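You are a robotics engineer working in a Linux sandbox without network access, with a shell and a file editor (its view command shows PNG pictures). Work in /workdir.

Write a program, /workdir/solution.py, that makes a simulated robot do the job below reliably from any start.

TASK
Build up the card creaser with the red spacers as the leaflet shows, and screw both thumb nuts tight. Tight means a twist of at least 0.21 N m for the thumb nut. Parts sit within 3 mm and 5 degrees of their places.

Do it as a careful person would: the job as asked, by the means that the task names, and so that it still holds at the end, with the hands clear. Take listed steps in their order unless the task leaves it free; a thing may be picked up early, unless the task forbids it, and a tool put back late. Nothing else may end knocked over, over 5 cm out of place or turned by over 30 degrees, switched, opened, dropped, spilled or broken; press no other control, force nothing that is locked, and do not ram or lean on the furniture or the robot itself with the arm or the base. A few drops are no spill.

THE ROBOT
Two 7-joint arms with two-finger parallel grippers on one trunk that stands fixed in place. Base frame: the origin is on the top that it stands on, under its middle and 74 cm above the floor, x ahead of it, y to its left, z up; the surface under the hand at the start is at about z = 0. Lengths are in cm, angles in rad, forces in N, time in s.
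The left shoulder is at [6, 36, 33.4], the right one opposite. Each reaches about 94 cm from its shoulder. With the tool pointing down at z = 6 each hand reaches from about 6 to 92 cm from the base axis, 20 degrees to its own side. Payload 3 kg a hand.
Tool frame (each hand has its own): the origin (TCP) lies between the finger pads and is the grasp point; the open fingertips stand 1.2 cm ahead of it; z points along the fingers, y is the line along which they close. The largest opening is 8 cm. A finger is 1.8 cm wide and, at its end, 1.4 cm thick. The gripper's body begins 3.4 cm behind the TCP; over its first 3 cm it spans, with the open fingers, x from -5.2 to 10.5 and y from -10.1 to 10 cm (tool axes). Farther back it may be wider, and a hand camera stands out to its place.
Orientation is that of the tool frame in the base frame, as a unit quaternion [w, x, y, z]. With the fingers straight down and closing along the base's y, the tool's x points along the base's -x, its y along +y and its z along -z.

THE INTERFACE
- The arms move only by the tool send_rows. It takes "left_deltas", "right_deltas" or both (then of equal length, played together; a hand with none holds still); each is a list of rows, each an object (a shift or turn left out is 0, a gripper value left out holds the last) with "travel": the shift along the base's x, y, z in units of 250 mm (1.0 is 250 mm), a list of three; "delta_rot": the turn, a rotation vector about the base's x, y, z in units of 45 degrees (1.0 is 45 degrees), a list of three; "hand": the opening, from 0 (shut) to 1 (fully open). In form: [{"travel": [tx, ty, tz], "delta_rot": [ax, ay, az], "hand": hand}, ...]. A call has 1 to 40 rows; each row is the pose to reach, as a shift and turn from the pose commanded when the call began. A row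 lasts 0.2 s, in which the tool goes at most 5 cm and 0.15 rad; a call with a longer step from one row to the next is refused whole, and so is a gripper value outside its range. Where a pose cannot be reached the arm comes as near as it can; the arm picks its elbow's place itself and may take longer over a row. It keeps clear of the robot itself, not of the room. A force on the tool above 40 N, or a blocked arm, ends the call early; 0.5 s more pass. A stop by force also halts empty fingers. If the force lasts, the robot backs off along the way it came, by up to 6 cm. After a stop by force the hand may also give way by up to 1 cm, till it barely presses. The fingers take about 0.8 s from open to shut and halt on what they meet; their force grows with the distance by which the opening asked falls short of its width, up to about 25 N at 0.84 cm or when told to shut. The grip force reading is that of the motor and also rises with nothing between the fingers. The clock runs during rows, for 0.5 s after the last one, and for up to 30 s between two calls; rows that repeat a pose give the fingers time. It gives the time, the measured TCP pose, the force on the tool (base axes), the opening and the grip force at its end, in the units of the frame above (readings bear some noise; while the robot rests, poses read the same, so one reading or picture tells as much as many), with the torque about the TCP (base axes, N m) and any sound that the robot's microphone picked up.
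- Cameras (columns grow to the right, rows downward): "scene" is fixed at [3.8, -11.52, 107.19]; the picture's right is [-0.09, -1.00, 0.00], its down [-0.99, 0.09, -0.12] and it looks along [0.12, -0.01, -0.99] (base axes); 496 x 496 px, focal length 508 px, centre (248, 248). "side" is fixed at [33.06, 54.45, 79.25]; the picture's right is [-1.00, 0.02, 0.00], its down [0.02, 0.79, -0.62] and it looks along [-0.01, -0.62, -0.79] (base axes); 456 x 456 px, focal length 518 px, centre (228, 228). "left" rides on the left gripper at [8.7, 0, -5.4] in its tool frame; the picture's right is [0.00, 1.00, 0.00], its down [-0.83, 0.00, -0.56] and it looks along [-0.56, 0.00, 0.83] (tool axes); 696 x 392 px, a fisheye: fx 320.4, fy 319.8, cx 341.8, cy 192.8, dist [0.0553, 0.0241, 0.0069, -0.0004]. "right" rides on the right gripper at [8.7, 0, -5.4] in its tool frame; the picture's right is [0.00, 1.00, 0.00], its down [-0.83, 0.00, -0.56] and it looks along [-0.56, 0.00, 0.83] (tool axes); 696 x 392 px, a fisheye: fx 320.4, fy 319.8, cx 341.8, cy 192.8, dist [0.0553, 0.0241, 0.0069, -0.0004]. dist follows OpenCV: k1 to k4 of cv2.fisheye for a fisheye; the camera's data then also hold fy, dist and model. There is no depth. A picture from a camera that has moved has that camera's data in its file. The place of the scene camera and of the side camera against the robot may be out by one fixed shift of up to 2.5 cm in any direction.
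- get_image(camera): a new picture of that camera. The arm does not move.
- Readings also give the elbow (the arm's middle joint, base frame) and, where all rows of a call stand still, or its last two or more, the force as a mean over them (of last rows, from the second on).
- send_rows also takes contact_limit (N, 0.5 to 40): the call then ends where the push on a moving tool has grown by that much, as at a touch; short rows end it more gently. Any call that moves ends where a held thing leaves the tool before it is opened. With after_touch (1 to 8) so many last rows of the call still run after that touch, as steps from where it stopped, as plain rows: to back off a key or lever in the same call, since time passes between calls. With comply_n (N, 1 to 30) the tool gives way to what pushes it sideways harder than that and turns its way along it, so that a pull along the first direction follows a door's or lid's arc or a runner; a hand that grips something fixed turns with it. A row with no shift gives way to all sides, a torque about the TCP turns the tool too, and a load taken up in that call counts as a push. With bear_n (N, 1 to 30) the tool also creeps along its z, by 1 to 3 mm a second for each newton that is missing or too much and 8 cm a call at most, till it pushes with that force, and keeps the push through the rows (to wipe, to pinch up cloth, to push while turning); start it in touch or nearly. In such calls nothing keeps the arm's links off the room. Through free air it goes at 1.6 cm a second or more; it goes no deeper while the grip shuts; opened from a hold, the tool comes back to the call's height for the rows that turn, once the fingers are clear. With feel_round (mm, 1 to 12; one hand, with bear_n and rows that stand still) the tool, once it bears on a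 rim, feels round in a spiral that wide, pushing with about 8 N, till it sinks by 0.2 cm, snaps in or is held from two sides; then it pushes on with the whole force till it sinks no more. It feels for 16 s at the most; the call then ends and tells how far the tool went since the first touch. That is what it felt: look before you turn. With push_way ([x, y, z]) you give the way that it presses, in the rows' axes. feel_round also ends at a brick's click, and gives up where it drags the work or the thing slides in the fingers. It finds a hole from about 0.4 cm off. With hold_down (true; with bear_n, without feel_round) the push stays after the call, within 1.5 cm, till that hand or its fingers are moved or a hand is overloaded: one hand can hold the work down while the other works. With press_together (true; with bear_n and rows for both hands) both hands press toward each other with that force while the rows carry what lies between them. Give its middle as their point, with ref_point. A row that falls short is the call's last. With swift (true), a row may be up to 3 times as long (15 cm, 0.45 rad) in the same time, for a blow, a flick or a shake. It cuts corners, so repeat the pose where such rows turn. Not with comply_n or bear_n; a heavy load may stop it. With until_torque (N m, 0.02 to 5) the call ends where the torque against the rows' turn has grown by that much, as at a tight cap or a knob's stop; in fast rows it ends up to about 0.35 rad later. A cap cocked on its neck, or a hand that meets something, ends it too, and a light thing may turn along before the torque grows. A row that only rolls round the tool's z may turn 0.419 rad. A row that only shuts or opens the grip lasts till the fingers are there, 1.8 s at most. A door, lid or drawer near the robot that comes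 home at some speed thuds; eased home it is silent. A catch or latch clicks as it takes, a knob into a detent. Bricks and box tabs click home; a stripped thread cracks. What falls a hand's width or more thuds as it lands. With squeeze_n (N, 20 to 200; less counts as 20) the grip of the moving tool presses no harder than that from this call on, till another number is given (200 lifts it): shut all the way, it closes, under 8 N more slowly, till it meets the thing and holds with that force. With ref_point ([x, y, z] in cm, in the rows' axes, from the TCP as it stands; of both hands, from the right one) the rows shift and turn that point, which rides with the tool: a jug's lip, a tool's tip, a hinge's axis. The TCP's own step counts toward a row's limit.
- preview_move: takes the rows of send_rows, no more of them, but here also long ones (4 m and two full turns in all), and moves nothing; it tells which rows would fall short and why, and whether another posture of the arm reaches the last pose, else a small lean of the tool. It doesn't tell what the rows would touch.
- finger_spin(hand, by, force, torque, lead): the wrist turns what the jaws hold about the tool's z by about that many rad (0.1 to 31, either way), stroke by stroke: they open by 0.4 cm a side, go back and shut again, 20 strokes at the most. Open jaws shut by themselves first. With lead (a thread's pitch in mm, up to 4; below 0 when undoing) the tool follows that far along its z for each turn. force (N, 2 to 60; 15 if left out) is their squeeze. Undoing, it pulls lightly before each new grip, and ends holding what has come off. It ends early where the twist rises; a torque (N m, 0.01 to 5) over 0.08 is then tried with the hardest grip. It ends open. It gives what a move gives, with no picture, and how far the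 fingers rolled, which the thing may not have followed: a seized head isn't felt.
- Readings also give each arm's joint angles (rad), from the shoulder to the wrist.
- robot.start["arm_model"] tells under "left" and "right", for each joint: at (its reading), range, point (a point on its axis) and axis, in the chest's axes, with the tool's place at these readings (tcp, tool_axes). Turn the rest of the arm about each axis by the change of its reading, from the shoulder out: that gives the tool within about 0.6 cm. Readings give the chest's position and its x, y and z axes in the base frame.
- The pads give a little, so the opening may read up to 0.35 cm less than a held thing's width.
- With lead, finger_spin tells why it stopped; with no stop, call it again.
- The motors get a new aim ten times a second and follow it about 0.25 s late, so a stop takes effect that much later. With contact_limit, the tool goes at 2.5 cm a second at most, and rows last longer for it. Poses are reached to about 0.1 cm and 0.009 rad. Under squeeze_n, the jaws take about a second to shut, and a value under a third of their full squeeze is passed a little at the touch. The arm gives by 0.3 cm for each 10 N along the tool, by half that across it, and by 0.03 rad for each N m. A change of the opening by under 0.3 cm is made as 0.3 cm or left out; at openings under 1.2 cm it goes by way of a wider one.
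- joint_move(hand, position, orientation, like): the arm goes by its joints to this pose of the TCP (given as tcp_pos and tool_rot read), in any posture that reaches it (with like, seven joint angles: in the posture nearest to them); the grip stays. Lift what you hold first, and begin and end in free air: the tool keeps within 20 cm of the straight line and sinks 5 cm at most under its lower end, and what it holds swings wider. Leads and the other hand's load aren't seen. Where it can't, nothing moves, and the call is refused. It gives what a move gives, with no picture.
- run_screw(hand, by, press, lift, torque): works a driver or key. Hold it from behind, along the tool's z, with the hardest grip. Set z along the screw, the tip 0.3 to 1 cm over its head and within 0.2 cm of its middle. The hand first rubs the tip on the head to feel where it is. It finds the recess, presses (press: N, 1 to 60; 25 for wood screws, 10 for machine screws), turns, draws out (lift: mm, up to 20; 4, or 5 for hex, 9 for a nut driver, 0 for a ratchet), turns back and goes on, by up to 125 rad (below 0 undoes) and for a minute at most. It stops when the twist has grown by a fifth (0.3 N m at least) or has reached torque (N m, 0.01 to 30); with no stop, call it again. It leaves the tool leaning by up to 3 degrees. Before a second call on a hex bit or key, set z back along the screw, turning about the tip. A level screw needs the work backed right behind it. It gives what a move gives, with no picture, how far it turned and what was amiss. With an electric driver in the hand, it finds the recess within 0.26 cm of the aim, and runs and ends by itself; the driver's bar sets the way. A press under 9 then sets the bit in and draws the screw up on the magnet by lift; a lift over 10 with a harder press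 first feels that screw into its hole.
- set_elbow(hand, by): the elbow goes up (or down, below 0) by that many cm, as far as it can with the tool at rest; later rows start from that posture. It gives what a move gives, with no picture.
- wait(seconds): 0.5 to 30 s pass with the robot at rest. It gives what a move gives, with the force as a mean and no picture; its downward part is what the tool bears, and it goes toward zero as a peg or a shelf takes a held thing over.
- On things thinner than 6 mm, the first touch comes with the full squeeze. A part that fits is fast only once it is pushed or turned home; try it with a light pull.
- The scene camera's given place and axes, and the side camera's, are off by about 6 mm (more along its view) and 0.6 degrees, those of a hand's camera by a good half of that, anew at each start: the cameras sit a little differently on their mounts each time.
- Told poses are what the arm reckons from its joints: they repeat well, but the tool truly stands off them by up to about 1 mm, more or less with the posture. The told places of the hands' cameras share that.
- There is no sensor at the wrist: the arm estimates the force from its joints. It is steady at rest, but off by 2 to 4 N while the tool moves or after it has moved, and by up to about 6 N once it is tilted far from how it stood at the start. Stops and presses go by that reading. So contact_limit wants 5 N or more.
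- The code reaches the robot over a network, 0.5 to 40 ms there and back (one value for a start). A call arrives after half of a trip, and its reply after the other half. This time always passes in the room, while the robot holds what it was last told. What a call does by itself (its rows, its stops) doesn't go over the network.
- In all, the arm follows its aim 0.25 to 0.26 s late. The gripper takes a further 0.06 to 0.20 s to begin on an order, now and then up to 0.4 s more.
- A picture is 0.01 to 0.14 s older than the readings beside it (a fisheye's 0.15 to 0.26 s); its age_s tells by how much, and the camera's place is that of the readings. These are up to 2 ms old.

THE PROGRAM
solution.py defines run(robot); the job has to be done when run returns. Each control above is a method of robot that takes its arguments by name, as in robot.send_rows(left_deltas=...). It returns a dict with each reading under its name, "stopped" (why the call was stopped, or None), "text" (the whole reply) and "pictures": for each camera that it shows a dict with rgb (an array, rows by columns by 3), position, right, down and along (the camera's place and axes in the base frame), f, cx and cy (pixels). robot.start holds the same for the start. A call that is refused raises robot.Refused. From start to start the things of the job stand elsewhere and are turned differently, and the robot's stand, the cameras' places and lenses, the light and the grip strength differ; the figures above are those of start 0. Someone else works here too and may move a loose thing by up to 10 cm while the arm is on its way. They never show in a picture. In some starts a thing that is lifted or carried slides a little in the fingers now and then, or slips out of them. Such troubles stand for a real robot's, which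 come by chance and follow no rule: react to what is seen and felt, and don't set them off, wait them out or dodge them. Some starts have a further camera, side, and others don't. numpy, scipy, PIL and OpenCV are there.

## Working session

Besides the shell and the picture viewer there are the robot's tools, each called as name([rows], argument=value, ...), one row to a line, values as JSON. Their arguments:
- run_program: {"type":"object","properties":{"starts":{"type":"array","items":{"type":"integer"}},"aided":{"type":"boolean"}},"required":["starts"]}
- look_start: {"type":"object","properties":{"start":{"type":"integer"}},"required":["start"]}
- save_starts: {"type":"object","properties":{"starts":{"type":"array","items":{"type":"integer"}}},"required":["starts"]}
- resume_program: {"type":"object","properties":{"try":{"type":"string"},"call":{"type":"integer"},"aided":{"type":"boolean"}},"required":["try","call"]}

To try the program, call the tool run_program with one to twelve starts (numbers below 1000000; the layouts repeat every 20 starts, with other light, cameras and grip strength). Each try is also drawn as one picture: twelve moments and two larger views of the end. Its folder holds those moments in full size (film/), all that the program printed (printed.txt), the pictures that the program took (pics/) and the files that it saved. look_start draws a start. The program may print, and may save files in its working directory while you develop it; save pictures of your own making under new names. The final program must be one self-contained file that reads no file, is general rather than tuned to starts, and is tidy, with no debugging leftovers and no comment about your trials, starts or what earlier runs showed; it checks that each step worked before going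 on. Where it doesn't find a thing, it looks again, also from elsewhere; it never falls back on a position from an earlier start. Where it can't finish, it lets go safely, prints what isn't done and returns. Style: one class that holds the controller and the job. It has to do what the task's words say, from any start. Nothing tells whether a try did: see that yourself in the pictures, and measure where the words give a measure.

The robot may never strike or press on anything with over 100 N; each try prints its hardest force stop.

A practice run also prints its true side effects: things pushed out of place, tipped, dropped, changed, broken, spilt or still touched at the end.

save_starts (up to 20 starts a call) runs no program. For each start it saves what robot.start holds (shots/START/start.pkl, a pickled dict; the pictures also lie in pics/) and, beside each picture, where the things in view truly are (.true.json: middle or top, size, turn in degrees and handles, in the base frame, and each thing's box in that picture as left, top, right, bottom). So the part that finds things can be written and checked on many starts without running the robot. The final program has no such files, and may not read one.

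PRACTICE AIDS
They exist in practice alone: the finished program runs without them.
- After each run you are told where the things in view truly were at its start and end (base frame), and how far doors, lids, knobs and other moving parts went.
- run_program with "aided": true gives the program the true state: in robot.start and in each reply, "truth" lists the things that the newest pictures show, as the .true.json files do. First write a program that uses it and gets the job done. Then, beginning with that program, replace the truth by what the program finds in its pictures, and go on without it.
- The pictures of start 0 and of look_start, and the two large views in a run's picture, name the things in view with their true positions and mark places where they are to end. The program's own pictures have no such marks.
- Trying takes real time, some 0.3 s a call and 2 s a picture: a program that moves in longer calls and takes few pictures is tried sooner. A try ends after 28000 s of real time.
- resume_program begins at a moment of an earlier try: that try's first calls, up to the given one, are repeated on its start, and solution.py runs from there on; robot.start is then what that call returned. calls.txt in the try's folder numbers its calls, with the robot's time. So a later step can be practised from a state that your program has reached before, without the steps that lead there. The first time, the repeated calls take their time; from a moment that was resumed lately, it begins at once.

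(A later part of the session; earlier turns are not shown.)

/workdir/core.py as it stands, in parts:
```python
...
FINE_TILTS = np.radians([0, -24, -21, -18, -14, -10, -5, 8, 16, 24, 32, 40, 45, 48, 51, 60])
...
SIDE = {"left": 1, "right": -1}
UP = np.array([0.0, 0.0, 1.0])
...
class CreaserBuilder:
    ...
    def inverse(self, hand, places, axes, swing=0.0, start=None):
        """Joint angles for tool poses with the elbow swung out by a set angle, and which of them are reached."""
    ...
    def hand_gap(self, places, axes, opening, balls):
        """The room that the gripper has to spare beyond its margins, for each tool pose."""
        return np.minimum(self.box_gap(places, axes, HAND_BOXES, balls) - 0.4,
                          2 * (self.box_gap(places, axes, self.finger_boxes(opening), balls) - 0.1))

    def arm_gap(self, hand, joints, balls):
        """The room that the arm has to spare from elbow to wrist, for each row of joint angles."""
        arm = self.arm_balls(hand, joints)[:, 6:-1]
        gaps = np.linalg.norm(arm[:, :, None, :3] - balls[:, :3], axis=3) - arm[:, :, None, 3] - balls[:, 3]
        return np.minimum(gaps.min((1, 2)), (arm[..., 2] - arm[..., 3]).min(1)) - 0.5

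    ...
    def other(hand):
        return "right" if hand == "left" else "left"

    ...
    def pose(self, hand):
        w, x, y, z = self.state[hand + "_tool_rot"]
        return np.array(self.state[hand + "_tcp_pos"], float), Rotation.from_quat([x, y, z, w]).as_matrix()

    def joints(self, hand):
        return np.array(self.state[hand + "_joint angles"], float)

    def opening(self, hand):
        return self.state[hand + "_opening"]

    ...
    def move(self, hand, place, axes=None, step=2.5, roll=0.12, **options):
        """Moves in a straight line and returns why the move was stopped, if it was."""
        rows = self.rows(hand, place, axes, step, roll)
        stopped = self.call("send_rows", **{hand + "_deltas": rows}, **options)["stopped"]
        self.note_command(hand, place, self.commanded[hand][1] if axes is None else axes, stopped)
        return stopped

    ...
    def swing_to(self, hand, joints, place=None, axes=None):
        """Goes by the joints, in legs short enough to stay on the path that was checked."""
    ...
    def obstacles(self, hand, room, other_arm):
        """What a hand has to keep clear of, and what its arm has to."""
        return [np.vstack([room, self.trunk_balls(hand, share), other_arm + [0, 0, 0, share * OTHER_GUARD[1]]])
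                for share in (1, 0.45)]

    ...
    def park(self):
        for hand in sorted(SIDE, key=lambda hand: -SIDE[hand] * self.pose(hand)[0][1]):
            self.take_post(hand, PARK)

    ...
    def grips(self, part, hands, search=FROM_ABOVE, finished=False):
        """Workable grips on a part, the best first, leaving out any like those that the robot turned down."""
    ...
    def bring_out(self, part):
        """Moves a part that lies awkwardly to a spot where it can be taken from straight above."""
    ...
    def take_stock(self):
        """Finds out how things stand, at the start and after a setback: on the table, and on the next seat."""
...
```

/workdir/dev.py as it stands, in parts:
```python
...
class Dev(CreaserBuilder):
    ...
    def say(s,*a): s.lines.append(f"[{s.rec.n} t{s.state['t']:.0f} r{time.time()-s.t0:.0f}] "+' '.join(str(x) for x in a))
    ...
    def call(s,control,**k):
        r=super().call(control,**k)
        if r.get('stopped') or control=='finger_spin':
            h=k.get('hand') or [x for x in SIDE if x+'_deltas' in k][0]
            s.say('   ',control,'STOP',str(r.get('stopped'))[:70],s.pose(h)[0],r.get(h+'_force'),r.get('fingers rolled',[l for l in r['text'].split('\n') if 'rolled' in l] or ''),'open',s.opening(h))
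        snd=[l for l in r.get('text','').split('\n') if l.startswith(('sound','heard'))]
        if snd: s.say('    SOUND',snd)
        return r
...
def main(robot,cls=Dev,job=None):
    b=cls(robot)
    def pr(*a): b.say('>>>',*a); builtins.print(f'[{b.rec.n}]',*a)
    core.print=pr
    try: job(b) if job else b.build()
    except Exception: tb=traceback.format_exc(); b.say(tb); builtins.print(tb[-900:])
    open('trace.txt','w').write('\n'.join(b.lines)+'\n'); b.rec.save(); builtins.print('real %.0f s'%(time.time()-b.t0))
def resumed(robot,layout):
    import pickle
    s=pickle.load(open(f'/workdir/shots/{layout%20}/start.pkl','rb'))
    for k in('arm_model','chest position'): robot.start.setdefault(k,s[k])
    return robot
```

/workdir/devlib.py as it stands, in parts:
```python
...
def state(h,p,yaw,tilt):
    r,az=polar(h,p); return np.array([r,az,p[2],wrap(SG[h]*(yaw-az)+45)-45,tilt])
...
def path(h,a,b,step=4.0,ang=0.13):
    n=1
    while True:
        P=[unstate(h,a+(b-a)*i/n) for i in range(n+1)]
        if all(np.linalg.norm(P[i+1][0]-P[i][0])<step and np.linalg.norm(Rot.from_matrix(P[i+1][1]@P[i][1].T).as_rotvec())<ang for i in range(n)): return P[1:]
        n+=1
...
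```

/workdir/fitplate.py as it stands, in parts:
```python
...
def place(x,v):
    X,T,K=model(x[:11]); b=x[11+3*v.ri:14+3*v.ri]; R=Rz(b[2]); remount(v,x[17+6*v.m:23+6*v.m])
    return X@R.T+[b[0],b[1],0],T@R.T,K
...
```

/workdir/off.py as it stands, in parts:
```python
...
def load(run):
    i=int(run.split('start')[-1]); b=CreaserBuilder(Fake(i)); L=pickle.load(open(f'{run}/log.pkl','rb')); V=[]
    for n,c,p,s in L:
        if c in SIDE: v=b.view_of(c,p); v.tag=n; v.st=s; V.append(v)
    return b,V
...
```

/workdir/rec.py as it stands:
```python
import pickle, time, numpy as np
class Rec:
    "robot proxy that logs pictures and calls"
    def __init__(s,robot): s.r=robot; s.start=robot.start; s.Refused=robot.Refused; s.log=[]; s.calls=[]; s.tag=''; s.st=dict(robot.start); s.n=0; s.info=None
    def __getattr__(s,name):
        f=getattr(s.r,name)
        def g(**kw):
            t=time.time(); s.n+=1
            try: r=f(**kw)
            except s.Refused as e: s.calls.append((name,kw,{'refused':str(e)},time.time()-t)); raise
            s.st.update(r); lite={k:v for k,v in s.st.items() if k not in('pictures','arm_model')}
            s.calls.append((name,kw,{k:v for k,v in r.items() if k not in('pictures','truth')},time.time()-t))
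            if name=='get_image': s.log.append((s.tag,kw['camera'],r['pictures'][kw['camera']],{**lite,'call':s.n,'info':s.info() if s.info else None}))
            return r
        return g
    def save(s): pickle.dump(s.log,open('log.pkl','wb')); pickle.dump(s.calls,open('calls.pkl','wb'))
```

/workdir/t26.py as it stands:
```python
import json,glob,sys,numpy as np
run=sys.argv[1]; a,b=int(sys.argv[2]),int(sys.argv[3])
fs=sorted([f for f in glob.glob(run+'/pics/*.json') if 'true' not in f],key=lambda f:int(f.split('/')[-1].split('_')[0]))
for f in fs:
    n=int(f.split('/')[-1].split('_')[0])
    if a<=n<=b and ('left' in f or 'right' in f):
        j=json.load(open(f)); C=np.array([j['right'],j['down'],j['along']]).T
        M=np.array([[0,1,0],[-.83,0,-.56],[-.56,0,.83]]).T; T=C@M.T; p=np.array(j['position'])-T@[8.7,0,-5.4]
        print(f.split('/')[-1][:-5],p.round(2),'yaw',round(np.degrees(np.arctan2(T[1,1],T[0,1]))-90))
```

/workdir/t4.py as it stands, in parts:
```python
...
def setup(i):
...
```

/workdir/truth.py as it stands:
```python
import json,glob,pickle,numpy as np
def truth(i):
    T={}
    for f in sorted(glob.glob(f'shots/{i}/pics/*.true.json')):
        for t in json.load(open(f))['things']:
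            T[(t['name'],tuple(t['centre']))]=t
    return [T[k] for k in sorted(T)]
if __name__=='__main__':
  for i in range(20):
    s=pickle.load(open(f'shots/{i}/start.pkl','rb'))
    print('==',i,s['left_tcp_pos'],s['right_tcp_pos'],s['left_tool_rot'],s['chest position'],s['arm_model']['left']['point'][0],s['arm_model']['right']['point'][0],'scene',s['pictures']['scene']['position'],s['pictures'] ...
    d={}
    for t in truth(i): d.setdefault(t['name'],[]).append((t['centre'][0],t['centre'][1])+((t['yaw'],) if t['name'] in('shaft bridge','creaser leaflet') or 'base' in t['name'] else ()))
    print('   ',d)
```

View /workdir/v/a.png

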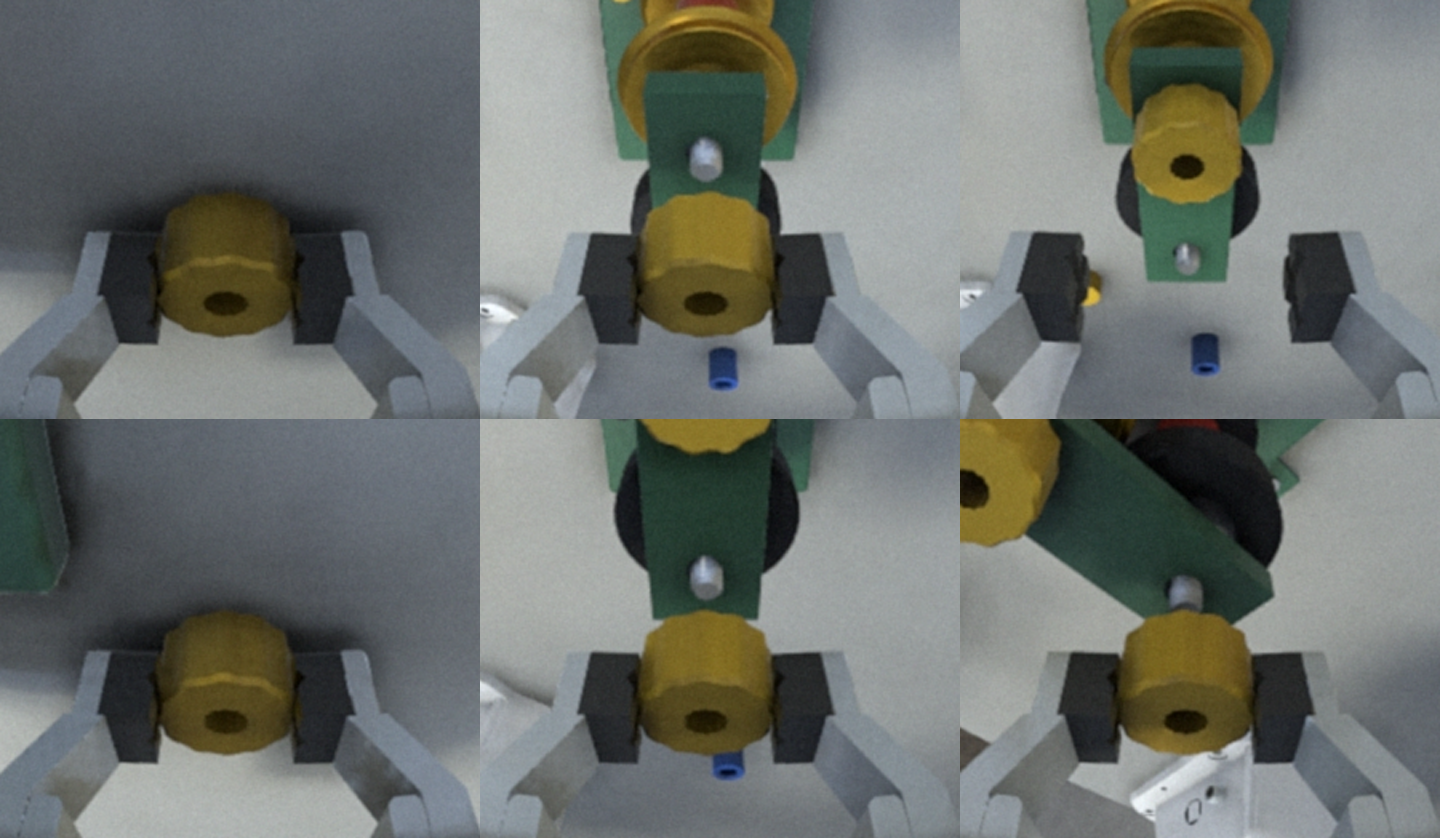

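```bash
cd /workdir; python - <<'E'
import glob
run='runs/027_start67'
fs=sorted([int(f.split('/')[-1].split('_')[0]) for f in glob.glob(run+'/pics/*.json') if 'true' not in f and '/000' not in f])
G=[l.split() for l in open(run+'/calls.txt') if 'get_image' in l]
for f,g in zip(fs,G):
    if f in(628,744,752,759): print(f,g)
E
sed -n '576,600p' runs/027_start67/calls.txt | tr '\n' ';'; echo; sed -n '683,705p' runs/027_start67/calls.txt | tr '\n' ';'; echo; sed -n '1100,1125p' runs/027_start67/calls.txt | tr '\n' ';'; cat exp4.py | head -30; grep -h -A6 "nut" runs/023_start4[027]/trace.txt | grep -E "STOP|ON nut" | cut -c1-200 | head -40
```

```text
628 ['579', '804.0', 's', 'get_image']
744 ['691', '1111.2', 's', 'get_image']
752 ['698', '1122.4', 's', 'get_image']
759 ['705', '1134.5', 's', 'get_image']
576 801.3 s joint_move;577 803.0 s joint_move;578 804.0 s wait;579 804.0 s get_image;580 804.9 s joint_move;581 807.4 s send_rows;582 809.5 s send_rows;583 811.7 s send_rows;584 874.6 s finger_spin;585 951.7 s finger_spin;586 953.0 s send_rows;587 954.1 s send_rows;588 959.2 s send_rows;589 960.2 s send_rows;590 962.4 s send_rows;591 963.5 s send_rows;592 968.6 s send_rows;593 969.6 s send_rows;594 971.8 s send_rows;595 972.7 s send_rows;596 977.8 s send_rows;597 979.2 s send_rows;598 991.5 s finger_spin;599 992.2 s send_rows;600 993.4 s send_rows;
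683 1104.2 s send_rows;684 1105.2 s wait;685 1105.2 s get_image;686 1106.8 s send_rows;687 1108.0 s joint_move;688 1109.3 s joint_move;689 1110.2 s joint_move;690 1111.2 s wait;691 1111.2 s get_image;692 1112.0 s joint_move;693 1115.4 s send_rows;694 1117.5 s send_rows;695 1120.0 s send_rows;696 1121.3 s send_rows;697 1122.3 s wait;698 1122.4 s get_image;699 1124.2 s joint_move;700 1127.5 s send_rows;701 1129.6 s send_rows;702 1132.1 s send_rows;703 1133.5 s send_rows;704 1134.5 s wait;705 1134.5 s get_image;
1100 1729.5 s get_image;1101 1731.3 s joint_move;1102 1734.8 s send_rows;1103 1736.9 s send_rows;1104 1739.5 s send_rows;1105 1740.8 s send_rows;1106 1741.8 s wait;1107 1741.8 s get_image;1108 1743.7 s joint_move;1109 1747.0 s send_rows;1110 1749.1 s send_rows;1111 1751.4 s send_rows;1112 1813.7 s finger_spin;1113 1874.1 s finger_spin;1114 1901.8 s finger_spin;1115 1921.3 s finger_spin;1116 1940.0 s finger_spin;1117 1958.0 s finger_spin;1118 1985.4 s finger_spin;1119 1986.1 s send_rows;1120 1987.3 s send_rows;1121 1988.9 s joint_move;1122 1990.5 s joint_move;1123 1992.9 s joint_move;1124 1994.0 s wait;1125 1994.0 s get_image;from dev import *
import builtins
def job(b,h='left'):
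    L=pickle.load(open('/workdir/runs/023_start48/log.pkl','rb')); vars(b).update(pickle.loads([x for x in L if x[3]['call']<599][-1][3]['info']['snap'])); b.held=None; b.commanded={k:b.pose(k) for k in SIDE}
    seat=b.seats[-1]; C=seat.centre
    def nut():
        r=b.robot.get_image(camera=h); t=min((t for t in r['truth'] if 'nut' in t['name']),key=lambda t:np.linalg.norm(np.array(t['centre'])-C)); return float(t['yaw'])
    def yaw(): return float(np.degrees(b.heading(b.pose(h)[1][:,0])))
    call=b.call
    def spy(control,**k):
        r=call(control,**k)
        if control=='finger_spin' or 'contact_limit' in k: b.say('   after',control,'nut',nut(),b.pose(h)[0],b.state[h+'_force'],b.joints(h)[[2,6]])
        return r
    b.call=spy; b.tighten(h,seat); b.call=call; end=nut(); data=[]
    P=C+b.aim(h,seat)+.7*UP; A=b.fitting_axes(h)
    b.move(h,P,A); b.set_jaws(h,0)
    for rep in range(4):
        for k in range(12):
            b.move(h,P,b.turn(UP,.12)@b.commanded[h][1]); data.append((rep,-1,yaw(),b.state[h+'_torque'][2],nut()))
            if data[-1][-1]>end+32: break
        b.set_jaws(h,3.8); b.move(h,P,b.turn(UP,.4+.13*rep)@A); b.set_jaws(h,0)
        for k in range(100):
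            b.move(h,P,b.turn(UP,-.009)@b.commanded[h][1]); data.append((rep,1,yaw(),b.state[h+'_torque'][2],nut() if k%5==0 or k==99 else np.nan))
    b.set_jaws(h,3.8); pickle.dump((end,data),open('curve.pkl','wb'))
[522 t688 r507]   ON nut (0,) [23.56 -0.06 15.18] err [ 0.65 -0.01  7.32]
[523 t751 r539]     finger_spin STOP None [23.51 -0.19 14.72] [-0.2, 0.2, 1.2] 17.802 open 4.22
[524 t828 r582]     finger_spin STOP the twist at the wrist rose to the torque asked for [23.5  -0.12 14.39] [-0.8, 0.8, 1.2] 14.242 open 4.22
[525 t866 r607]     finger_spin STOP the twist at the wrist rose to the torque asked for [23.5  -0.16 14.32] [-0.8, 0.8, 1.0] 2.81 open 4.21
[526 t880 r616]     finger_spin STOP the force on the tool passed its limit at 40 N (the readings are from  [23.49 -0.14 14.31] [-1.4, 2.0, 2.9] 1.815 open 2.74
[576 t941 r660]   ON nut (1,) [23.57 -5.76 15.18] err [ 0.6  -0.32  7.53]
[577 t1003 r697]     finger_spin STOP None [23.48 -5.83 14.87] [0.2, 2.3, 1.4] 17.802 open 4.19
[578 t1071 r742]     finger_spin STOP the twist at the wrist rose to the torque asked for [23.47 -5.87 14.51] [-0.3, 1.4, 1.2] 13.963 open 4.19
[579 t1083 r751]     finger_spin STOP the twist at the wrist rose to the torque asked for [23.47 -5.86 14.51] [-0.8, 2.1, 0.6] 0.017 open 4.19
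[580 t1101 r765]     finger_spin STOP None [23.43 -5.85 14.53] [-0.2, 0.9, 0.9] 3.002 open 4.22
[628 t818 r608]   ON nut (0,) [23.48 -0.17 15.16] err [0.02 0.33 7.52]
[629 t881 r642]     finger_spin STOP None [23.52 -0.19 14.85] [0.4, 1.6, 0.3] 17.802 open 4.26
[630 t944 r677]     finger_spin STOP None [23.5  -0.17 14.46] [0.0, 1.2, -2.1] 15.533 open 4.29
[631 t1007 r717]     finger_spin STOP the twist at the wrist rose to the torque asked for [23.52 -0.2  14.41] [0.8, 1.4, -1.0] 5.253 open 4.23
[632 t1035 r735]     finger_spin STOP the twist at the wrist rose to the torque asked for [23.52 -0.16 14.42] [-1.2, 1.1, -1.3] 3.438 open 4.26
[633 t1055 r750]     finger_spin STOP None [23.55 -0.14 14.47] [0.6, 1.3, -1.0] 3.002 open 4.15
[684 t1116 r799]   ON nut (1,) [23.44 -5.94 15.19] err [-0.34 -0.1   7.06]
[685 t1178 r844]     finger_spin STOP None [23.47 -5.86 14.73] [-0.7, 0.8, -1.0] 17.802 open 4.18
[686 t1255 r901]     finger_spin STOP the twist at the wrist rose to the torque asked for [23.5  -5.88 14.4 ] [-0.5, 1.4, -1.6] 13.98 open 4.18
[687 t1290 r927]     finger_spin STOP the twist at the wrist rose to the torque asked for [23.48 -5.82 14.31] [0.4, 0.6, -0.1] 2.95 open 4.26
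[688 t1301 r937]     finger_spin STOP None [23.4  -5.72 14.35] [-0.1, 0.4, 0.1] 3.002 open 4.15
[687 t956 r692]   ON nut (0,) [23.55 -0.11 15.21] err [ 0.48 -0.27  7.68]
[688 t1018 r725]     finger_spin STOP None [23.51 -0.16 14.81] [0.1, 0.8, -1.9] 17.802 open 4.24
[689 t1094 r771]     finger_spin STOP the twist at the wrist rose to the torque asked for [23.51 -0.15 14.53] [-0.6, 0.2, -1.7] 14.242 open 4.28
[690 t1108 r781]     finger_spin STOP the twist at the wrist rose to the torque asked for [23.5  -0.18 14.51] [-0.2, 0.6, 0.6] 0.401 open 4.19
[691 t1127 r794]     finger_spin STOP None [23.53 -0.15 14.57] [-1.0, 0.1, 0.1] 3.002 open 4.21
[778 t1244 r884]   ON nut (1,) [23.59 -5.8  15.17] err [ 0.74 -0.21  7.66]
[779 t1306 r925]     finger_spin STOP None [23.51 -5.91 14.81] [-0.6, 1.1, -0.7] 17.802 open 4.19
[780 t1374 r976]     finger_spin STOP the twist at the wrist rose to the torque asked for [23.54 -5.85 14.59] [-0.9, -1.0, -1.6] 13.963 open 4.19
[781 t1386 r986]     finger_spin STOP the twist at the wrist rose to the torque asked for [23.55 -5.84 14.58] [-1.0, 1.4, -1.1] 0.017 open 4.19
[782 t1412 r1008]     finger_spin STOP None [23.54 -5.86 14.56] [-1.6, -0.5, -1.1] 3.002 open 4.15
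```

```bash
cd /workdir; cat > exp6.py <<'E'
from dev import *
def job(b,h='left'):
    P,A=b.pose(h); b.say('at',P,A.round(3).tolist(),b.state[h+'_force'],b.joints(h),b.opening(h))
    def nut():
        r=b.robot.get_image(camera=h); T=[t for t in r['truth'] if 'nut' in t['name'] or 'bridge' in t['name']]; return [(t['centre'],t['yaw'],t.get('tilt')) for t in T]
    b.say(nut())
    for dx,dy in[(0,0),(0,.08),(0,.16),(.08,.08),(-.08,.08)]:
        Q=P+[dx,dy,0]
        b.swing_to(h,b.joints(h),Q-[0,0,1],A)
        s=b.move(h,np.r_[Q[:2],14.6],step=.13,contact_limit=9); b.say('low',dx,dy,b.pose(h)[0],b.state[h+'_force'],nut()[-3:])
        rows=[{"delta_rot":[0,0,-k/8]} for k in range(1,9)]
        r=b.call("send_rows",**{h+"_deltas":rows},bear_n=4); b.commanded[h]=b.pose(h); b.say('turned',b.pose(h)[0],b.state[h+'_force'],b.state[h+'_torque'],nut()[-3:])
        s=b.move(h,b.pose(h)[0]+.6*UP,step=.06,contact_limit=7); b.say('pull',s,b.pose(h)[0],b.state[h+'_force'])
        if s: break
        b.move(h,Q-[0,0,.5],step=.5,contact_limit=15)
E
cat > solution.py <<'E'
import sys; sys.path.insert(0,'/workdir')
import dev,exp6
def run(robot): dev.main(dev.resumed(robot,7),job=exp6.job)
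E
```

```text
(no output)
```

resume_program(try="027_start67", call=691, aided=true)

```text
start 67: the program ran to its end; ended at 1166 s after 36 calls; force stops 0; side effects: crease nut is still touched; picture: runs/028_start67/film.png
truly, at the start (base frame, cm): steel collar middle [35.2, 0.4, 0.6], turned 132.0 degrees; creasing wheel middle [7.5, 23.0, 0.8], turned 152.0 degrees; long spacer middle [28.5, 34.3, 2.4], turned 3.0 degrees; creasing wheel middle [22.6, 16.7, 0.8], turned 154.0 degrees; steel collar middle [38.2, 25.6, 0.6], turned 30.0 degrees; steel collar middle [37.1, -8.3, 0.6], turned 160.0 degrees; rubber roller middle [5.9, -13.0, 0.8], turned -68.0 degrees; long spacer middle [40.9, -44.5, 2.4], turned 70.0 degrees; rubber roller middle [10.6, -0.3, 0.8], turned 140.0 degrees; steel collar middle [41.9, -17.8, 0.6], turned 115.0 degrees; shaft bridge middle [33.2, -26.0, 0.5], turned 127.0 degrees; thumb nut middle [36.0, -13.8, 0.9], turned -5.0 degrees; thumb nut middle [15.2, -25.4, 0.9], turned 73.0 degrees; creaser leaflet middle [57.0, -7.3, 13.3], turned -89.0 degrees
truly, at the end (base frame, cm): steel collar middle [23.5, -0.1, 2.0], turned 103.0 degrees; creasing wheel middle [23.5, -0.1, 9.8], turned -75.0 degrees; long spacer middle [23.5, -0.2, 6.6], turned -88.0 degrees; creasing wheel middle [23.5, -0.1, 3.4], turned 137.0 degrees; steel collar middle [23.5, -5.8, 11.2], turned 30.0 degrees; steel collar middle [23.5, -5.8, 2.0], turned 165.0 degrees; rubber roller middle [23.5, -5.9, 9.8], turned 100.0 degrees; long spacer middle [23.5, -5.8, 6.6], turned 179.0 degrees; rubber roller middle [23.5, -5.9, 3.4], turned -166.0 degrees; steel collar middle [23.5, -0.1, 11.2], turned -170.0 degrees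; shaft bridge middle [23.5, -2.9, 12.4], turned 90.0 degrees; thumb nut middle [23.5, -0.1, 13.8], turned -101.0 degrees; thumb nut middle [23.4, -5.7, 15.8], turned 147.0 degrees; short spacer middle [25.0, -35.0, 1.6], turned -90.0 degrees; creaser leaflet middle [57.0, -7.3, 13.3], turned -89.0 degrees; short spacer middle [25.0, 29.0, 1.6], turned -90.0 degrees
real 68 s
```

```bash
cd /workdir; cut -c1-260 runs/028_start67/trace.txt
```

```text
[0 t1111 r0] at [23.49 -5.85 17.36] [[0.003, 1.0, -0.004], [1.0, -0.003, 0.001], [0.001, -0.004, -1.0]] [1.3, 1.9, -0.8] [ 1.17 -0.01  0.01  2.54  0.01  0.61 -0.4 ] 2.7
[1 t1111 r1] [([23.5, -2.9, 12.4], 90.0, 0), ([23.5, -0.1, 13.8], -101.0, 0), ([23.5, -5.9, 16.6], -178.0, 180)]
[4 t1115 r5] low 0 0 [23.47 -5.88 14.65] [-0.2, 0.8, 0.1] [([23.5, -2.9, 12.4], 90.0, 0), ([23.5, -0.1, 13.8], -101.0, 0), ([23.5, -5.9, 13.8], -178.0, 180)]
[6 t1118 r9] turned [23.45 -5.8  14.65] [-1.5, 1.3, 3.1] [-0.01, -0.3, -0.11] [([23.5, -2.9, 12.4], 90.0, 0), ([23.5, -0.1, 13.8], -101.0, 0), ([23.4, -5.8, 13.8], 137.0, 180)]
[7 t1120 r11] pull None [23.52 -5.84 15.14] [0.1, 1.4, -1.6]
[11 t1126 r17] low 0 0.08 [23.52 -5.78 14.63] [-1.3, -0.1, 0.8] [([23.5, -2.9, 12.4], 90.0, 0), ([23.5, -0.1, 13.8], -101.0, 0), ([23.5, -5.8, 13.8], -168.0, 180)]
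[13 t1129 r21] turned [23.51 -5.77 14.63] [-1.3, -0.1, 2.6] [0.17, -0.24, 0.02] [([23.5, -2.9, 12.4], 90.0, 0), ([23.5, -0.1, 13.8], -101.0, 0), ([23.5, -5.8, 13.8], 147.0, 180)]
[14 t1131 r23] pull None [23.52 -5.78 15.1 ] [-0.7, 0.3, -1.1]
[18 t1138 r30] low 0 0.16 [23.5  -5.78 14.72] [-1.1, -2.4, 0.7] [([23.5, -2.9, 12.4], 90.0, 0), ([23.5, -0.1, 13.8], -101.0, 0), ([23.5, -5.8, 13.9], -168.0, 180)]
[20 t1140 r34] turned [23.51 -5.78 14.67] [-1.2, -1.2, 5.2] [0.01, -0.2, 0.09] [([23.5, -2.9, 12.4], 90.0, 0), ([23.5, -0.1, 13.8], -101.0, 0), ([23.5, -5.8, 13.8], 147.0, 180)]
[21 t1142 r37] pull None [23.52 -5.76 15.  ] [-1.5, -3.8, -3.1]
[25 t1149 r46] low 0.08 0.08 [23.55 -5.81 14.66] [0.1, 1.3, -0.6] [([23.5, -2.9, 12.4], 90.0, 0), ([23.5, -0.1, 13.8], -101.0, 0), ([23.6, -5.8, 13.8], -168.0, 180)]
[27 t1151 r50] turned [23.54 -5.77 14.65] [-2.1, -0.4, 2.3] [0.11, -0.03, 0.03] [([23.5, -2.9, 12.4], 90.0, 0), ([23.5, -0.1, 13.8], -101.0, 0), ([23.6, -5.8, 13.8], 147.0, 180)]
[28 t1154 r52] pull None [23.52 -5.77 15.16] [-0.2, 1.2, -0.6]
[32 t1160 r59] low -0.08 0.08 [23.45 -5.82 14.66] [0.4, 1.0, 1.0] [([23.5, -2.9, 12.4], 90.0, 0), ([23.5, -0.1, 13.8], -101.0, 0), ([23.4, -5.8, 13.8], -168.0, 180)]
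[34 t1162 r64] turned [23.44 -5.82 14.65] [0.5, -1.6, 3.5] [0.01, 0.07, 0.03] [([23.5, -2.9, 12.4], 90.0, 0), ([23.5, -0.1, 13.8], -101.0, 0), ([23.4, -5.8, 13.8], 147.0, 180)]
[35 t1165 r66] pull None [23.45 -5.81 15.02] [0.3, 0.9, -2.1]
```

```bash
cd /workdir; cat > exp7.py <<'E'
from dev import *
def job(b):
    call=b.call
    def spy(control,**k):
        r=call(control,**k)
        if control=='preview_move' and 'every row is in reach' not in r['text']: b.say('PREVIEW',r['text'][:700])
        return r
    b.call=spy
    fit=b.fit
    def f(views,part,*a,**k):
        r=fit(views,part,*a,**k)
        if part.kind=='base': b.say('base',len(views),r.centre,r.agreement.round(2),{h:(m*[10,10,10,57,57,57]).round(1).tolist() for h,m in b.mounts.items()})
        return r
    b.fit=f
    for _ in range(3):
        try: b.take_stock(); break
        except Setback as e: b.say(e)
    for _ in range(5):
        p=min(b.parts,key=lambda p:np.linalg.norm(p.centre[:2]-[9.5,-24.1]))
        try: b.bring_out(p); break
        except Setback as e: b.say(e, b.joints('right'))
E
cat > solution.py <<'E'
import sys; sys.path.insert(0,'/workdir')
import dev,exp7
def run(robot): dev.main(robot,job=exp7.job)
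E
```

```text
(no output)
```

run_program(starts=[60], aided=true)

```text
start 60: the program ran to its end; ended at 180 s after 127 calls; force stops 0; side effects: none; picture: runs/029_start60/film.png
truly, at the start (base frame, cm): steel collar middle [15.7, 0.8, 0.6], turned 99.0 degrees; creasing wheel middle [17.5, 22.4, 0.8], turned 59.0 degrees; long spacer middle [38.2, 26.4, 2.4], turned -80.0 degrees; creasing wheel middle [32.6, 14.7, 0.8], turned -110.0 degrees; steel collar middle [33.4, -7.4, 0.6], turned 88.0 degrees; steel collar middle [25.2, 13.5, 0.6], turned 100.0 degrees; rubber roller middle [40.4, -9.9, 0.8], turned -103.0 degrees; long spacer middle [29.6, -45.7, 2.4], turned 34.0 degrees; rubber roller middle [30.6, -14.4, 0.8], turned 89.0 degrees; steel collar middle [9.5, -24.1, 0.6], turned -140.0 degrees; shaft bridge middle [35.4, -23.8, 0.5], turned 29.0 degrees; thumb nut middle [13.7, -14.2, 0.9], turned -8.0 degrees; thumb nut middle [33.0, -36.5, 0.9], turned -2.0 degrees; creaser leaflet middle [57.3, -10.5, 13.3], turned -90.0 degrees; short spacer middle [25.0, -35.0, 1.6], turned -90.0 degrees
truly, at the end (base frame, cm): steel collar middle [19.3, -19.1, 0.6], turned -110.0 degrees; creasing wheel middle [17.5, 22.4, 0.8], turned 59.0 degrees; long spacer middle [38.2, 26.4, 2.4], turned -80.0 degrees; creasing wheel middle [32.6, 14.7, 0.8], turned -110.0 degrees; steel collar middle [33.4, -7.4, 0.6], turned 88.0 degrees; steel collar middle [25.2, 13.5, 0.6], turned 100.0 degrees; rubber roller middle [40.4, -9.9, 0.8], turned -103.0 degrees; long spacer middle [29.6, -45.7, 2.4], turned 34.0 degrees; rubber roller middle [30.6, -14.4, 0.8], turned 89.0 degrees; steel collar middle [37.5, -0.9, 0.6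], turned -96.0 degrees; shaft bridge middle [35.4, -23.8, 0.5], turned 29.0 degrees; thumb nut middle [13.7, -14.2, 0.9], turned -8.0 degrees; thumb nut middle [33.0, -36.5, 0.9], turned -2.0 degrees; creaser leaflet middle [57.3, -10.5, 13.3], turned -90.0 degrees; short spacer middle [25.0, 29.0, 1.6], turned -90.0 degrees; short spacer middle [25.0, -35.0, 1.6], turned -90.0 degrees
real 120 s
```

```bash
cd /workdir; cut -c1-420 runs/029_start60/trace.txt | grep -v "fit take"; python t26.py runs/027_start60 480 700 | head -40
```

```text
[22 t32 r19] base 6 [23.43 -3.01  0.7 ] [0.95 0.75 0.87 0.83 0.88 0.71] {'left': [4.3, 0.6, 1.4, -0.3, 0.0, -0.0], 'right': [2.0, -2.4, -1.9, -1.0, -0.2, -0.1]}
[67 t83 r51] base 20 [23.45 -3.02  0.7 ] [0.95 0.73 0.87 0.73 0.81 0.7  0.62 0.68 0.6  0.52 0.69 0.55 0.89 0.51 0.57 0.67 0.62 0.85 0.58 0.76] {'left': [1.6, 2.2, 2.4, -0.0, 0.3, 0.0], 'right': [1.1, 2.4, 0.3, -0.3, -0.1, 0.0]}
[67 t83 r51] base 1 [23.47 -2.98  0.77] [0.72] {'left': [1.6, 2.2, 2.4, -0.0, 0.3, 0.0], 'right': [1.1, 2.4, 0.3, -0.3, -0.1, 0.0]}
[67 t83 r51] base 1 [23.46 -3.03  0.7 ] [0.51] {'left': [1.6, 2.2, 2.4, -0.0, 0.3, 0.0], 'right': [1.1, 2.4, 0.3, -0.3, -0.1, 0.0]}
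[67 t83 r51] base 1 [23.46 -3.04  0.73] [0.58] {'left': [1.6, 2.2, 2.4, -0.0, 0.3, 0.0], 'right': [1.1, 2.4, 0.3, -0.3, -0.1, 0.0]}
[67 t83 r51] base 1 [23.47 -3.07  0.77] [0.65] {'left': [1.6, 2.2, 2.4, -0.0, 0.3, 0.0], 'right': [1.1, 2.4, 0.3, -0.3, -0.1, 0.0]}
[67 t83 r56] SURVEY [23.45 -3.02  0.7 ] {'l0': [0.1, 0.4, 0.7], 'l1': [0.1, -0.1, 0.0], 'r0': [0.1, -0.2, 0.3], 'r1': [0.2, -0.5, 0.7]} missing [] nut33.0,-36.5/0.98 bri35.4,-23.8/0.97 nut13.7,-14.2/0.96 col15.7,0.8/0.94 rol40.4,-9.9/0.94 sho25.0,-35.0/0.92 spa38.1,26.4/0.91 rol30.6,-14.4/0.91 spa29.6,-45.7/0.91 sho24.9,29.0/0.90 whe17.5,22.4/0.89 whe32.5,14.7/0.88 col9.5,-24.1/0.88 col25.2,13.5/0.87 col33.3,-7.4/0.8
[67 t83 r67] PICK collar [15.68  0.79  0.6 ] left [210.   8.] gap 1.0
[76 t112 r78]     seek take 20 [15.69  0.73  0.6 ] d [ 0.1  -0.54  0.  ] rot [0. 0. 0.] [0.85] 0.85
[83 t119 r83]   held [0.36 0.03 0.92] open 2.71
[86 t122 r86]     seek inspect_hold 23 [14.9   0.19  7.52] d [-0.52  0.15 -0.4 ] rot [-0.  -0.1  0. ] [0.81] 0.81
[93 t136 r94]   SETDOWN [ 19.45 -19.02   0.6 ]
[93 t136 r95] PICK collar [  9.47 -24.12   0.6 ] right [75. 48.] gap 0.2
[104 t153 r102]     seek take 24 [  9.52 -24.18   0.6 ] d [ 0.57 -0.62  0.  ] rot [0. 0. 0.] [0.63] 0.63
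[105 t153 r102] PREVIEW right hand would fall short: row 18 (row 18: the arm would meet the robot's body; short by 0.5 cm and 0.0 rad; no clear posture reaches the last pose from here; it does with the tool turned by [-0.209, -0.07, 0.14] rad about the base axes)
[105 t153 r102] the right hand cannot get down to [ 10. -24.   2.] [ 1.24  0.16  0.06  2.82 -0.02  1.    0.01]
[105 t153 r103] PICK collar [  9.47 -24.12   0.6 ] right [45. 51.] gap 0.2
[109 t157 r105]     seek take 25 [  9.47 -24.16   0.6 ] d [ 0.03 -0.37  0.  ] rot [0. 0. 0.] [0.66] 0.66
[116 t164 r110]   held [-0.86 -0.    1.52] open 2.67
[119 t167 r113]     seek inspect_hold 28 [ 13.34 -20.32   4.73] d [-1.44  0.09  1.3 ] rot [ 0.  -0.9 -0. ] [0.78] 0.78
[127 t180 r120]   SETDOWN [37.45 -1.02  0.6 ]
482_right [23.41 -0.18 17.09] yaw -270
490_right [23.45 -0.19 18.65] yaw -270
493_right [23.35 -0.24 18.64] yaw -180
498_right [40.44 -9.9   8.39] yaw 15
502_right [40.54 -9.95  1.39] yaw 15
505_right [40.5  -9.96  1.4 ] yaw 15
511_right [23.39 -5.87 17.04] yaw 90
519_right [23.44 -5.89 18.68] yaw 90
522_right [23.34 -5.9  18.64] yaw -180
527_right [25.11 13.51  8.43] yaw -240
531_right [25.09 13.44  1.4 ] yaw -240
534_right [25.09 13.44  1.4 ] yaw -240
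539_right [23.45 -0.15 17.04] yaw 90
547_right [23.43 -0.2  18.61] yaw 90
550_right [23.31 -0.24 18.63] yaw -180
557_right [ 10.84 -18.7    6.34] yaw 75
562_right [ 10.84 -18.7    6.32] yaw 75
569_right [ 10.82 -18.68   6.29] yaw 75
577_right [ 14.1  -21.43   6.84] yaw 30
584_right [ 36.01 -24.09  34.  ] yaw 0
587_right [25.92 -6.02 33.98] yaw -180
590_right [19.96  7.99 34.05] yaw -270
596_left [36.01 24.   33.88] yaw 0
599_left [25.89  5.98 33.93] yaw -180
602_left [19.89 -8.07 33.92] yaw -90
611_right [ 10.95 -18.64   6.32] yaw 75
616_right [ 10.89 -18.66   6.31] yaw 75
623_right [ 10.88 -18.6    6.28] yaw 75
631_right [ 14.11 -21.39   6.83] yaw 30
638_left [36.03 23.99 33.88] yaw 0
641_left [25.92  5.94 33.88] yaw -180
644_left [19.97 -8.08 33.94] yaw -90
650_right [ 36.01 -24.05  34.05] yaw 0
653_right [25.91 -6.05 33.97] yaw -180
656_right [19.94  8.01 34.01] yaw -270
661_right [ 10.91 -18.66   6.3 ] yaw 75
666_right [ 10.93 -18.66   6.3 ] yaw 75
```

```bash
cd /workdir; cat t4.py; python - <<'E'
import pickle,numpy as np
for i in range(20):
    s=pickle.load(open(f'shots/{i}/start.pkl','rb')); print(s['chest position'],np.round(s['arm_model']['right']['point'][1],1),end=' | ')
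import glob
T=set()
for f in glob.glob('runs/0[12]*/calls.pkl'):
    for n,k,r,_ in pickle.load(open(f,'rb')):
        if n=='preview_move' and 'every row' not in r.get('text','every row'):
            import re; T.add(re.sub(r'-?\d+\.?\d*','N',r['text'])[-170:])
print(); print(*list(T)[:14],sep='\n')
E
```

```text
from off import *
import json,sys
from truth import truth
bases=json.load(open('bases.json'))
def setup(i):
    b=CreaserBuilder(Fake(i)); by=min((-13,-3,7),key=lambda y:abs(y-bases[str(i)][1]))
    b.base=Record(kind='base',centre=np.array([23.5,by,.7]),axes=np.eye(3))
    for t in truth(i):
        c=np.array(t['centre'],float); A=b.turn(UP,np.radians(t['yaw']))
        if 'leaflet' in t['name']: A=A@b.turn(UP,np.pi/2); b.leaflet=Record(foot=c*[1,1,0]-9.2*A[:,0],axes=A)
        else: b.parts.append(Record(kind=NAME[t['name']],centre=c,axes=A))
    if b.leaflet is None: b.leaflet=Record(foot=np.array([48.,0,0]),axes=np.eye(3))
    b.lay_out_seats(); b.aims={(h,s):0 for h in SIDE for s in(0,1) if b.serves(h,s)}
    return b
if __name__=='__main__':
  for i in map(int,sys.argv[1:]):
    b=setup(i); t=time.time(); out=[]
    for p in b.parts:
        if p.kind=='short spacer' or b.ready(p,True): continue
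        s=f'{p.kind}{p.centre[:2].round().astype(int).tolist()}'
        if b.ready(p): s+='R'
        g=b.awkward_grip(p,True)
        if g is None or g.gap<.5: s+='!' if g is None else '?'; g=b.awkward_grip(p)
        if g is None: s+='NONE'
        else:
            s+=f'{g.hand[0]}/t{np.degrees(g.tilt):.0f}/g{g.gap:.1f}/h{((p.centre-g.place)@g.axes)[[0,2]].round(1).tolist()}'+(f'/sw{g.joints[2]:.1f}' if abs(g.joints[2])>.1 else '')
            b.held=Record(kind=p.kind,hand=g.hand,centre=(p.centre-g.place)@g.axes,axes=g.axes.T@p.axes)
            try: w,m=b.open_spot()
            except Setback: s+='NOSPOT'
        if g is None or abs(g.tilt)>.38 or g.gap<.8 or '?' in s or '!' in s or 'NOS' in s: out.append(s)
    print(i,len(b.parts),b.base.centre[1],''.join(h[0]+str(s) for h,s in b.aims),' '.join(out),'%.0fs'%(time.time()-t),flush=True)
[-0.02, 0.01, 33.4] [  6. -36.   0.] | [0.01, -0.01, 33.4] [  6. -36.   0.] | [-0.0, -0.04, 33.4] [  6. -36.   0.] | [-0.01, 0.01, 33.4] [  6. -36.   0.] | [-0.01, 0.01, 33.4] [  6. -36.   0.] | [0.01, -0.01, 33.4] [  6. -36.   0.] | [0.01, -0.01, 33.42] [  6. -36.   0.] | [-0.02, -0.01, 33.4] [  6. -36.   0.] | [-0.01, 0.0, 33.41] [  6. -36.   0.] | [-0.01, 0.01, 33.39] [  6. -36.   0.] | [0.0, 0.01, 33.39] [  6. -36.   0.] | [0.01, -0.0, 33.4] [  6. -36.   0.] | [-0.01, 0.01, 33.39] [  6. -36.   0.] | [-0.0, -0.01, 33.4] [  6. -36.   0.] | [-0.02, -0.0, 33.41] [  6. -36.   0.] | [-0.0, -0.01, 33.41] [  6. -36.   0.] | [-0.01, -0.01, 33.42] [  6. -36.   0.] | [0.01, -0.01, 33.39] [  6. -36.   0.] | [-0.01, -0.01, 33.4] [  6. -36.   0.] | [-0.01, -0.02, 33.39] [  6. -36.   0.] | 
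would meet the robot's body; short by N cm and N rad; no clear posture reaches the last pose from here; it does with the tool turned by [N, N, N] rad about the base axes)
rm would meet the other arm; short by N cm and N rad; no clear posture reaches the last pose from here; it does with the tool turned by [N, N, N] rad about the base axes)
```

```bash
cd /workdir; export OMP_NUM_THREADS=1; cat > t27.py <<'E'
from t4 import *
import core
out=[]
rng=np.random.default_rng(0)
for i,near in [(0,(9.5,-24.1)),(2,(14,25.5)),(13,(17.3,-30)),(7,(7.5,23)),(7,(10.6,-.3)),(6,(10.5,1.2)),(13,(15.9,29.7)),(4,(7.4,-19.3)),(14,(12.2,-21.1))]:
    b=setup(i); p=min(b.parts,key=lambda p:np.linalg.norm(p.centre[:2]-near))
    core.OWN_GUARD,core.OTHER_GUARD=(.8,.6),(1.6,3.)
    G=b.grips(p,SIDE,Record(tilts=FINE_TILTS,fine=True,swings=[0],least_gap=0))
    core.OWN_GUARD,core.OTHER_GUARD=(2.0,1.8),(2.8,4.2)
    rows=[]
    for g in G:
        near,tall=b.obstacles(g.hand,np.zeros((0,4)),b.parked[b.other(g.hand)])
        low=b.inverse(g.hand,g.place[None],g.axes[None])[0]
        g.hg=b.hand_gap(g.place[None],g.axes[None],g.opening,near)[0]; g.ag=b.arm_gap(g.hand,low,tall[tall[:,2]+tall[:,3]>3])[0]; g.i=i; g.kind=p.kind; g.c=p.centre
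        rows.append(g)
    m=np.array([min(g.hg,g.ag) for g in rows]); print(i,p.kind,p.centre,len(G),(m>0).sum(),m.max().round(2) if len(m) else '',flush=True)
    k=np.flatnonzero(m<.7); k=rng.permutation(k)[:110]; out+=[rows[j] for j in sorted(k)]
pickle.dump(out,open('oracle_in.pkl','wb')); print(len(out))
E
python t27.py
cat > exp8.py <<'E'
from dev import *
def job(b):
    G=pickle.load(open('/workdir/oracle_in.pkl','rb')); b.park()
    for g in G:
        o,T=b.commanded[g.hand]
        rows=[{"travel":((p-o)/25).tolist(),"delta_rot":(Rotation.from_matrix(g.axes@T.T).as_rotvec()/(np.pi/4)).tolist()} for p in [g.place]]
        t=b.state['t']; t0=time.time(); r=b.call('preview_move',**{g.hand+'_deltas':rows}); g.text=r['text']; g.real=time.time()-t0; g.keys=list(r)
    pickle.dump(G,open('oracle.pkl','wb'))
E
cat > solution.py <<'E'
import sys; sys.path.insert(0,'/workdir')
import dev,exp8
def run(robot): dev.main(robot,job=exp8.job)
E
```

```text
0 collar [  9.5 -24.1   0.6] 68 10 0.64
2 collar [14.  25.5  0.6] 73 32 1.27
13 collar [ 17.3 -30.    0.6] 16 3 0.53
7 wheel [ 7.5 23.   0.8] 84 16 0.72
7 roller [10.6 -0.3  0.8] 40 40 0.56
6 wheel [10.5  1.2  0.8] 12 12 0.31
13 spacer [15.9 29.7  2.4] 186 70 1.62
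4 roller [  7.4 -19.3   0.8] 499 343 3.29
14 collar [ 12.2 -21.1   0.6] 156 112 2.77
557
```

run_program(starts=[60], aided=true)

```text
start 60: the program ran to its end; ended at 23 s after 559 calls; force stops 0; side effects: none; picture: runs/030_start60/film.png
truly, at the start (base frame, cm): steel collar middle [15.7, 0.8, 0.6], turned 99.0 degrees; creasing wheel middle [17.5, 22.4, 0.8], turned 59.0 degrees; long spacer middle [38.2, 26.4, 2.4], turned -80.0 degrees; creasing wheel middle [32.6, 14.7, 0.8], turned -110.0 degrees; steel collar middle [33.4, -7.4, 0.6], turned 88.0 degrees; steel collar middle [25.2, 13.5, 0.6], turned 100.0 degrees; rubber roller middle [40.4, -9.9, 0.8], turned -103.0 degrees; long spacer middle [29.6, -45.7, 2.4], turned 34.0 degrees; rubber roller middle [30.6, -14.4, 0.8], turned 89.0 degrees; steel collar middle [9.5, -24.1, 0.6], turned -140.0 degrees; shaft bridge middle [35.4, -23.8, 0.5], turned 29.0 degrees; thumb nut middle [13.7, -14.2, 0.9], turned -8.0 degrees; thumb nut middle [33.0, -36.5, 0.9], turned -2.0 degrees; creaser leaflet middle [57.3, -10.5, 13.3], turned -90.0 degrees; short spacer middle [25.0, -35.0, 1.6], turned -90.0 degrees
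truly, at the end (base frame, cm): steel collar middle [15.7, 0.8, 0.6], turned 99.0 degrees; creasing wheel middle [17.5, 22.4, 0.8], turned 59.0 degrees; long spacer middle [38.2, 26.4, 2.4], turned -80.0 degrees; creasing wheel middle [32.6, 14.7, 0.8], turned -110.0 degrees; steel collar middle [33.4, -7.4, 0.6], turned 88.0 degrees; steel collar middle [25.2, 13.5, 0.6], turned 100.0 degrees; rubber roller middle [40.4, -9.9, 0.8], turned -103.0 degrees; long spacer middle [29.6, -45.7, 2.4], turned 34.0 degrees; rubber roller middle [30.6, -14.4, 0.8], turned 89.0 degrees; steel collar middle [9.5, -24.1, 0.6], turned -140.0 degrees; shaft bridge middle [35.4, -23.8, 0.5], turned 29.0 degrees; thumb nut middle [13.7, -14.2, 0.9], turned -8.0 degrees; thumb nut middle [33.0, -36.5, 0.9], turned -2.0 degrees
real 164 s
```

```bash
cd /workdir; cat > t28.py <<'E'
from off import *
import re,collections
G=pickle.load(open('runs/030_start60/oracle.pkl','rb'))
C=collections.Counter(re.sub(r'-?\d+\.?\d*','N',g.text) for g in G)
for t,n in C.most_common(12): print(n,t[:330])
print(G[0].keys)
for key in sorted({(g.i,g.kind,g.hand,tuple(g.c)) for g in G}):
    S=[g for g in G if (g.i,g.kind,g.hand,tuple(g.c))==key]
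    ok=lambda g:'no clear posture' not in g.text
    A=sorted(min(g.hg,g.ag) for g in S if ok(g)); B=sorted(min(g.hg,g.ag) for g in S if not ok(g))
    print(key[:3],'ok',len(A),np.round(np.percentile(A,[0,20,50]),1) if A else '','bad',len(B),np.round(np.percentile(B,[50,80,100]),1) if B else '')
E
python t28.py
```

```text
141 left hand would fall short: row N (row N: the arm would meet the robot's body; short by N cm and N rad; no clear posture reaches the last pose from here; it does with the tool turned by [N, N, N] rad about the base axes)
127 every row is in reach
109 right hand would fall short: row N (row N: the arm would meet the robot's body; short by N cm and N rad; no clear posture reaches the last pose from here; it does with the tool turned by [N, N, N] rad about the base axes)
54 left hand would fall short: row N (row N: the arm would meet the robot's body; short by N cm and N rad; another posture of the arm reaches the last pose)
48 right hand would fall short: row N (row N: joint N, N at its end (N is at the shoulder); short by N cm and N rad; no clear posture reaches the last pose from here; it does with the tool turned by [N, N, N] rad about the base axes)
24 left hand would fall short: row N (row N: the arm would meet the robot's body; short by N cm and N rad; no clear posture reaches the last pose from here)
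20 left hand would fall short: row N (row N: joint N, N at its end (N is at the shoulder); short by N cm and N rad; no clear posture reaches the last pose from here; it does with the tool turned by [N, N, N] rad about the base axes)
14 left hand would fall short: row N (row N: joint N, N at its end (N is at the shoulder); short by N cm and N rad; another posture of the arm reaches the last pose)
8 right hand would fall short: row N (row N: the arm would meet the robot's body; short by N cm and N rad; no clear posture reaches the last pose from here)
7 right hand would fall short: row N (row N: the arm would meet the robot's body; short by N cm and N rad; another posture of the arm reaches the last pose)
2 right hand would fall short: row N (row N: joint N, N at its end (N is at the shoulder); short by N cm and N rad; another posture of the arm reaches the last pose)
2 left hand would fall short: row N (row N: the arm would meet the other arm; short by N cm and N rad; no clear posture reaches the last pose from here; it does with the tool turned by [N, N, N] rad about the base axes)
['stopped', 'text', 'right hand would fall short', 'truth', 'pictures']
(0, 'collar', 'right') ok 3 [0.4 0.4 0.6] bad 65 [-0.5 -0.1  0.2]
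(2, 'collar', 'left') ok 3 [0.6 0.6 0.6] bad 27 [0.2 0.4 0.6]
(2, 'collar', 'right') ok 1 [-1.1 -1.1 -1.1] bad 32 [-0.9 -0.6 -0.2]
(4, 'roller', 'left') ok 77 [-0.9 -0.5 -0.2] bad 31 [-0.8 -0.6 -0.1]
(4, 'roller', 'right') ok 2 [0.4 0.5 0.5] bad 0 
(6, 'wheel', 'left') ok 6 [0.  0.  0.1] bad 0 
(6, 'wheel', 'right') ok 6 [0.  0.1 0.1] bad 0 
(7, 'roller', 'left') ok 19 [0.  0.1 0.2] bad 0 
(7, 'roller', 'right') ok 21 [0.  0.1 0.1] bad 0 
(7, 'wheel', 'left') ok 6 [-0.6 -0.6  0.5] bad 23 [-0.1  0.2  0.3]
(7, 'wheel', 'right') ok 0  bad 54 [-0.9 -0.4  0.2]
(13, 'collar', 'right') ok 2 [0.5 0.5 0.5] bad 14 [-0.5 -0.1  0.1]
(13, 'spacer', 'left') ok 5 [-0.4 -0.2 -0.1] bad 97 [-0.6  0.1  0.7]
(13, 'spacer', 'right') ok 8 [-1.1 -1.  -1. ] bad 0 
(14, 'collar', 'left') ok 45 [-1.1 -0.9 -0.3] bad 9 [-0.9 -0.7 -0.5]
(14, 'collar', 'right') ok 1 [0.6 0.6 0.6] bad 0 
```

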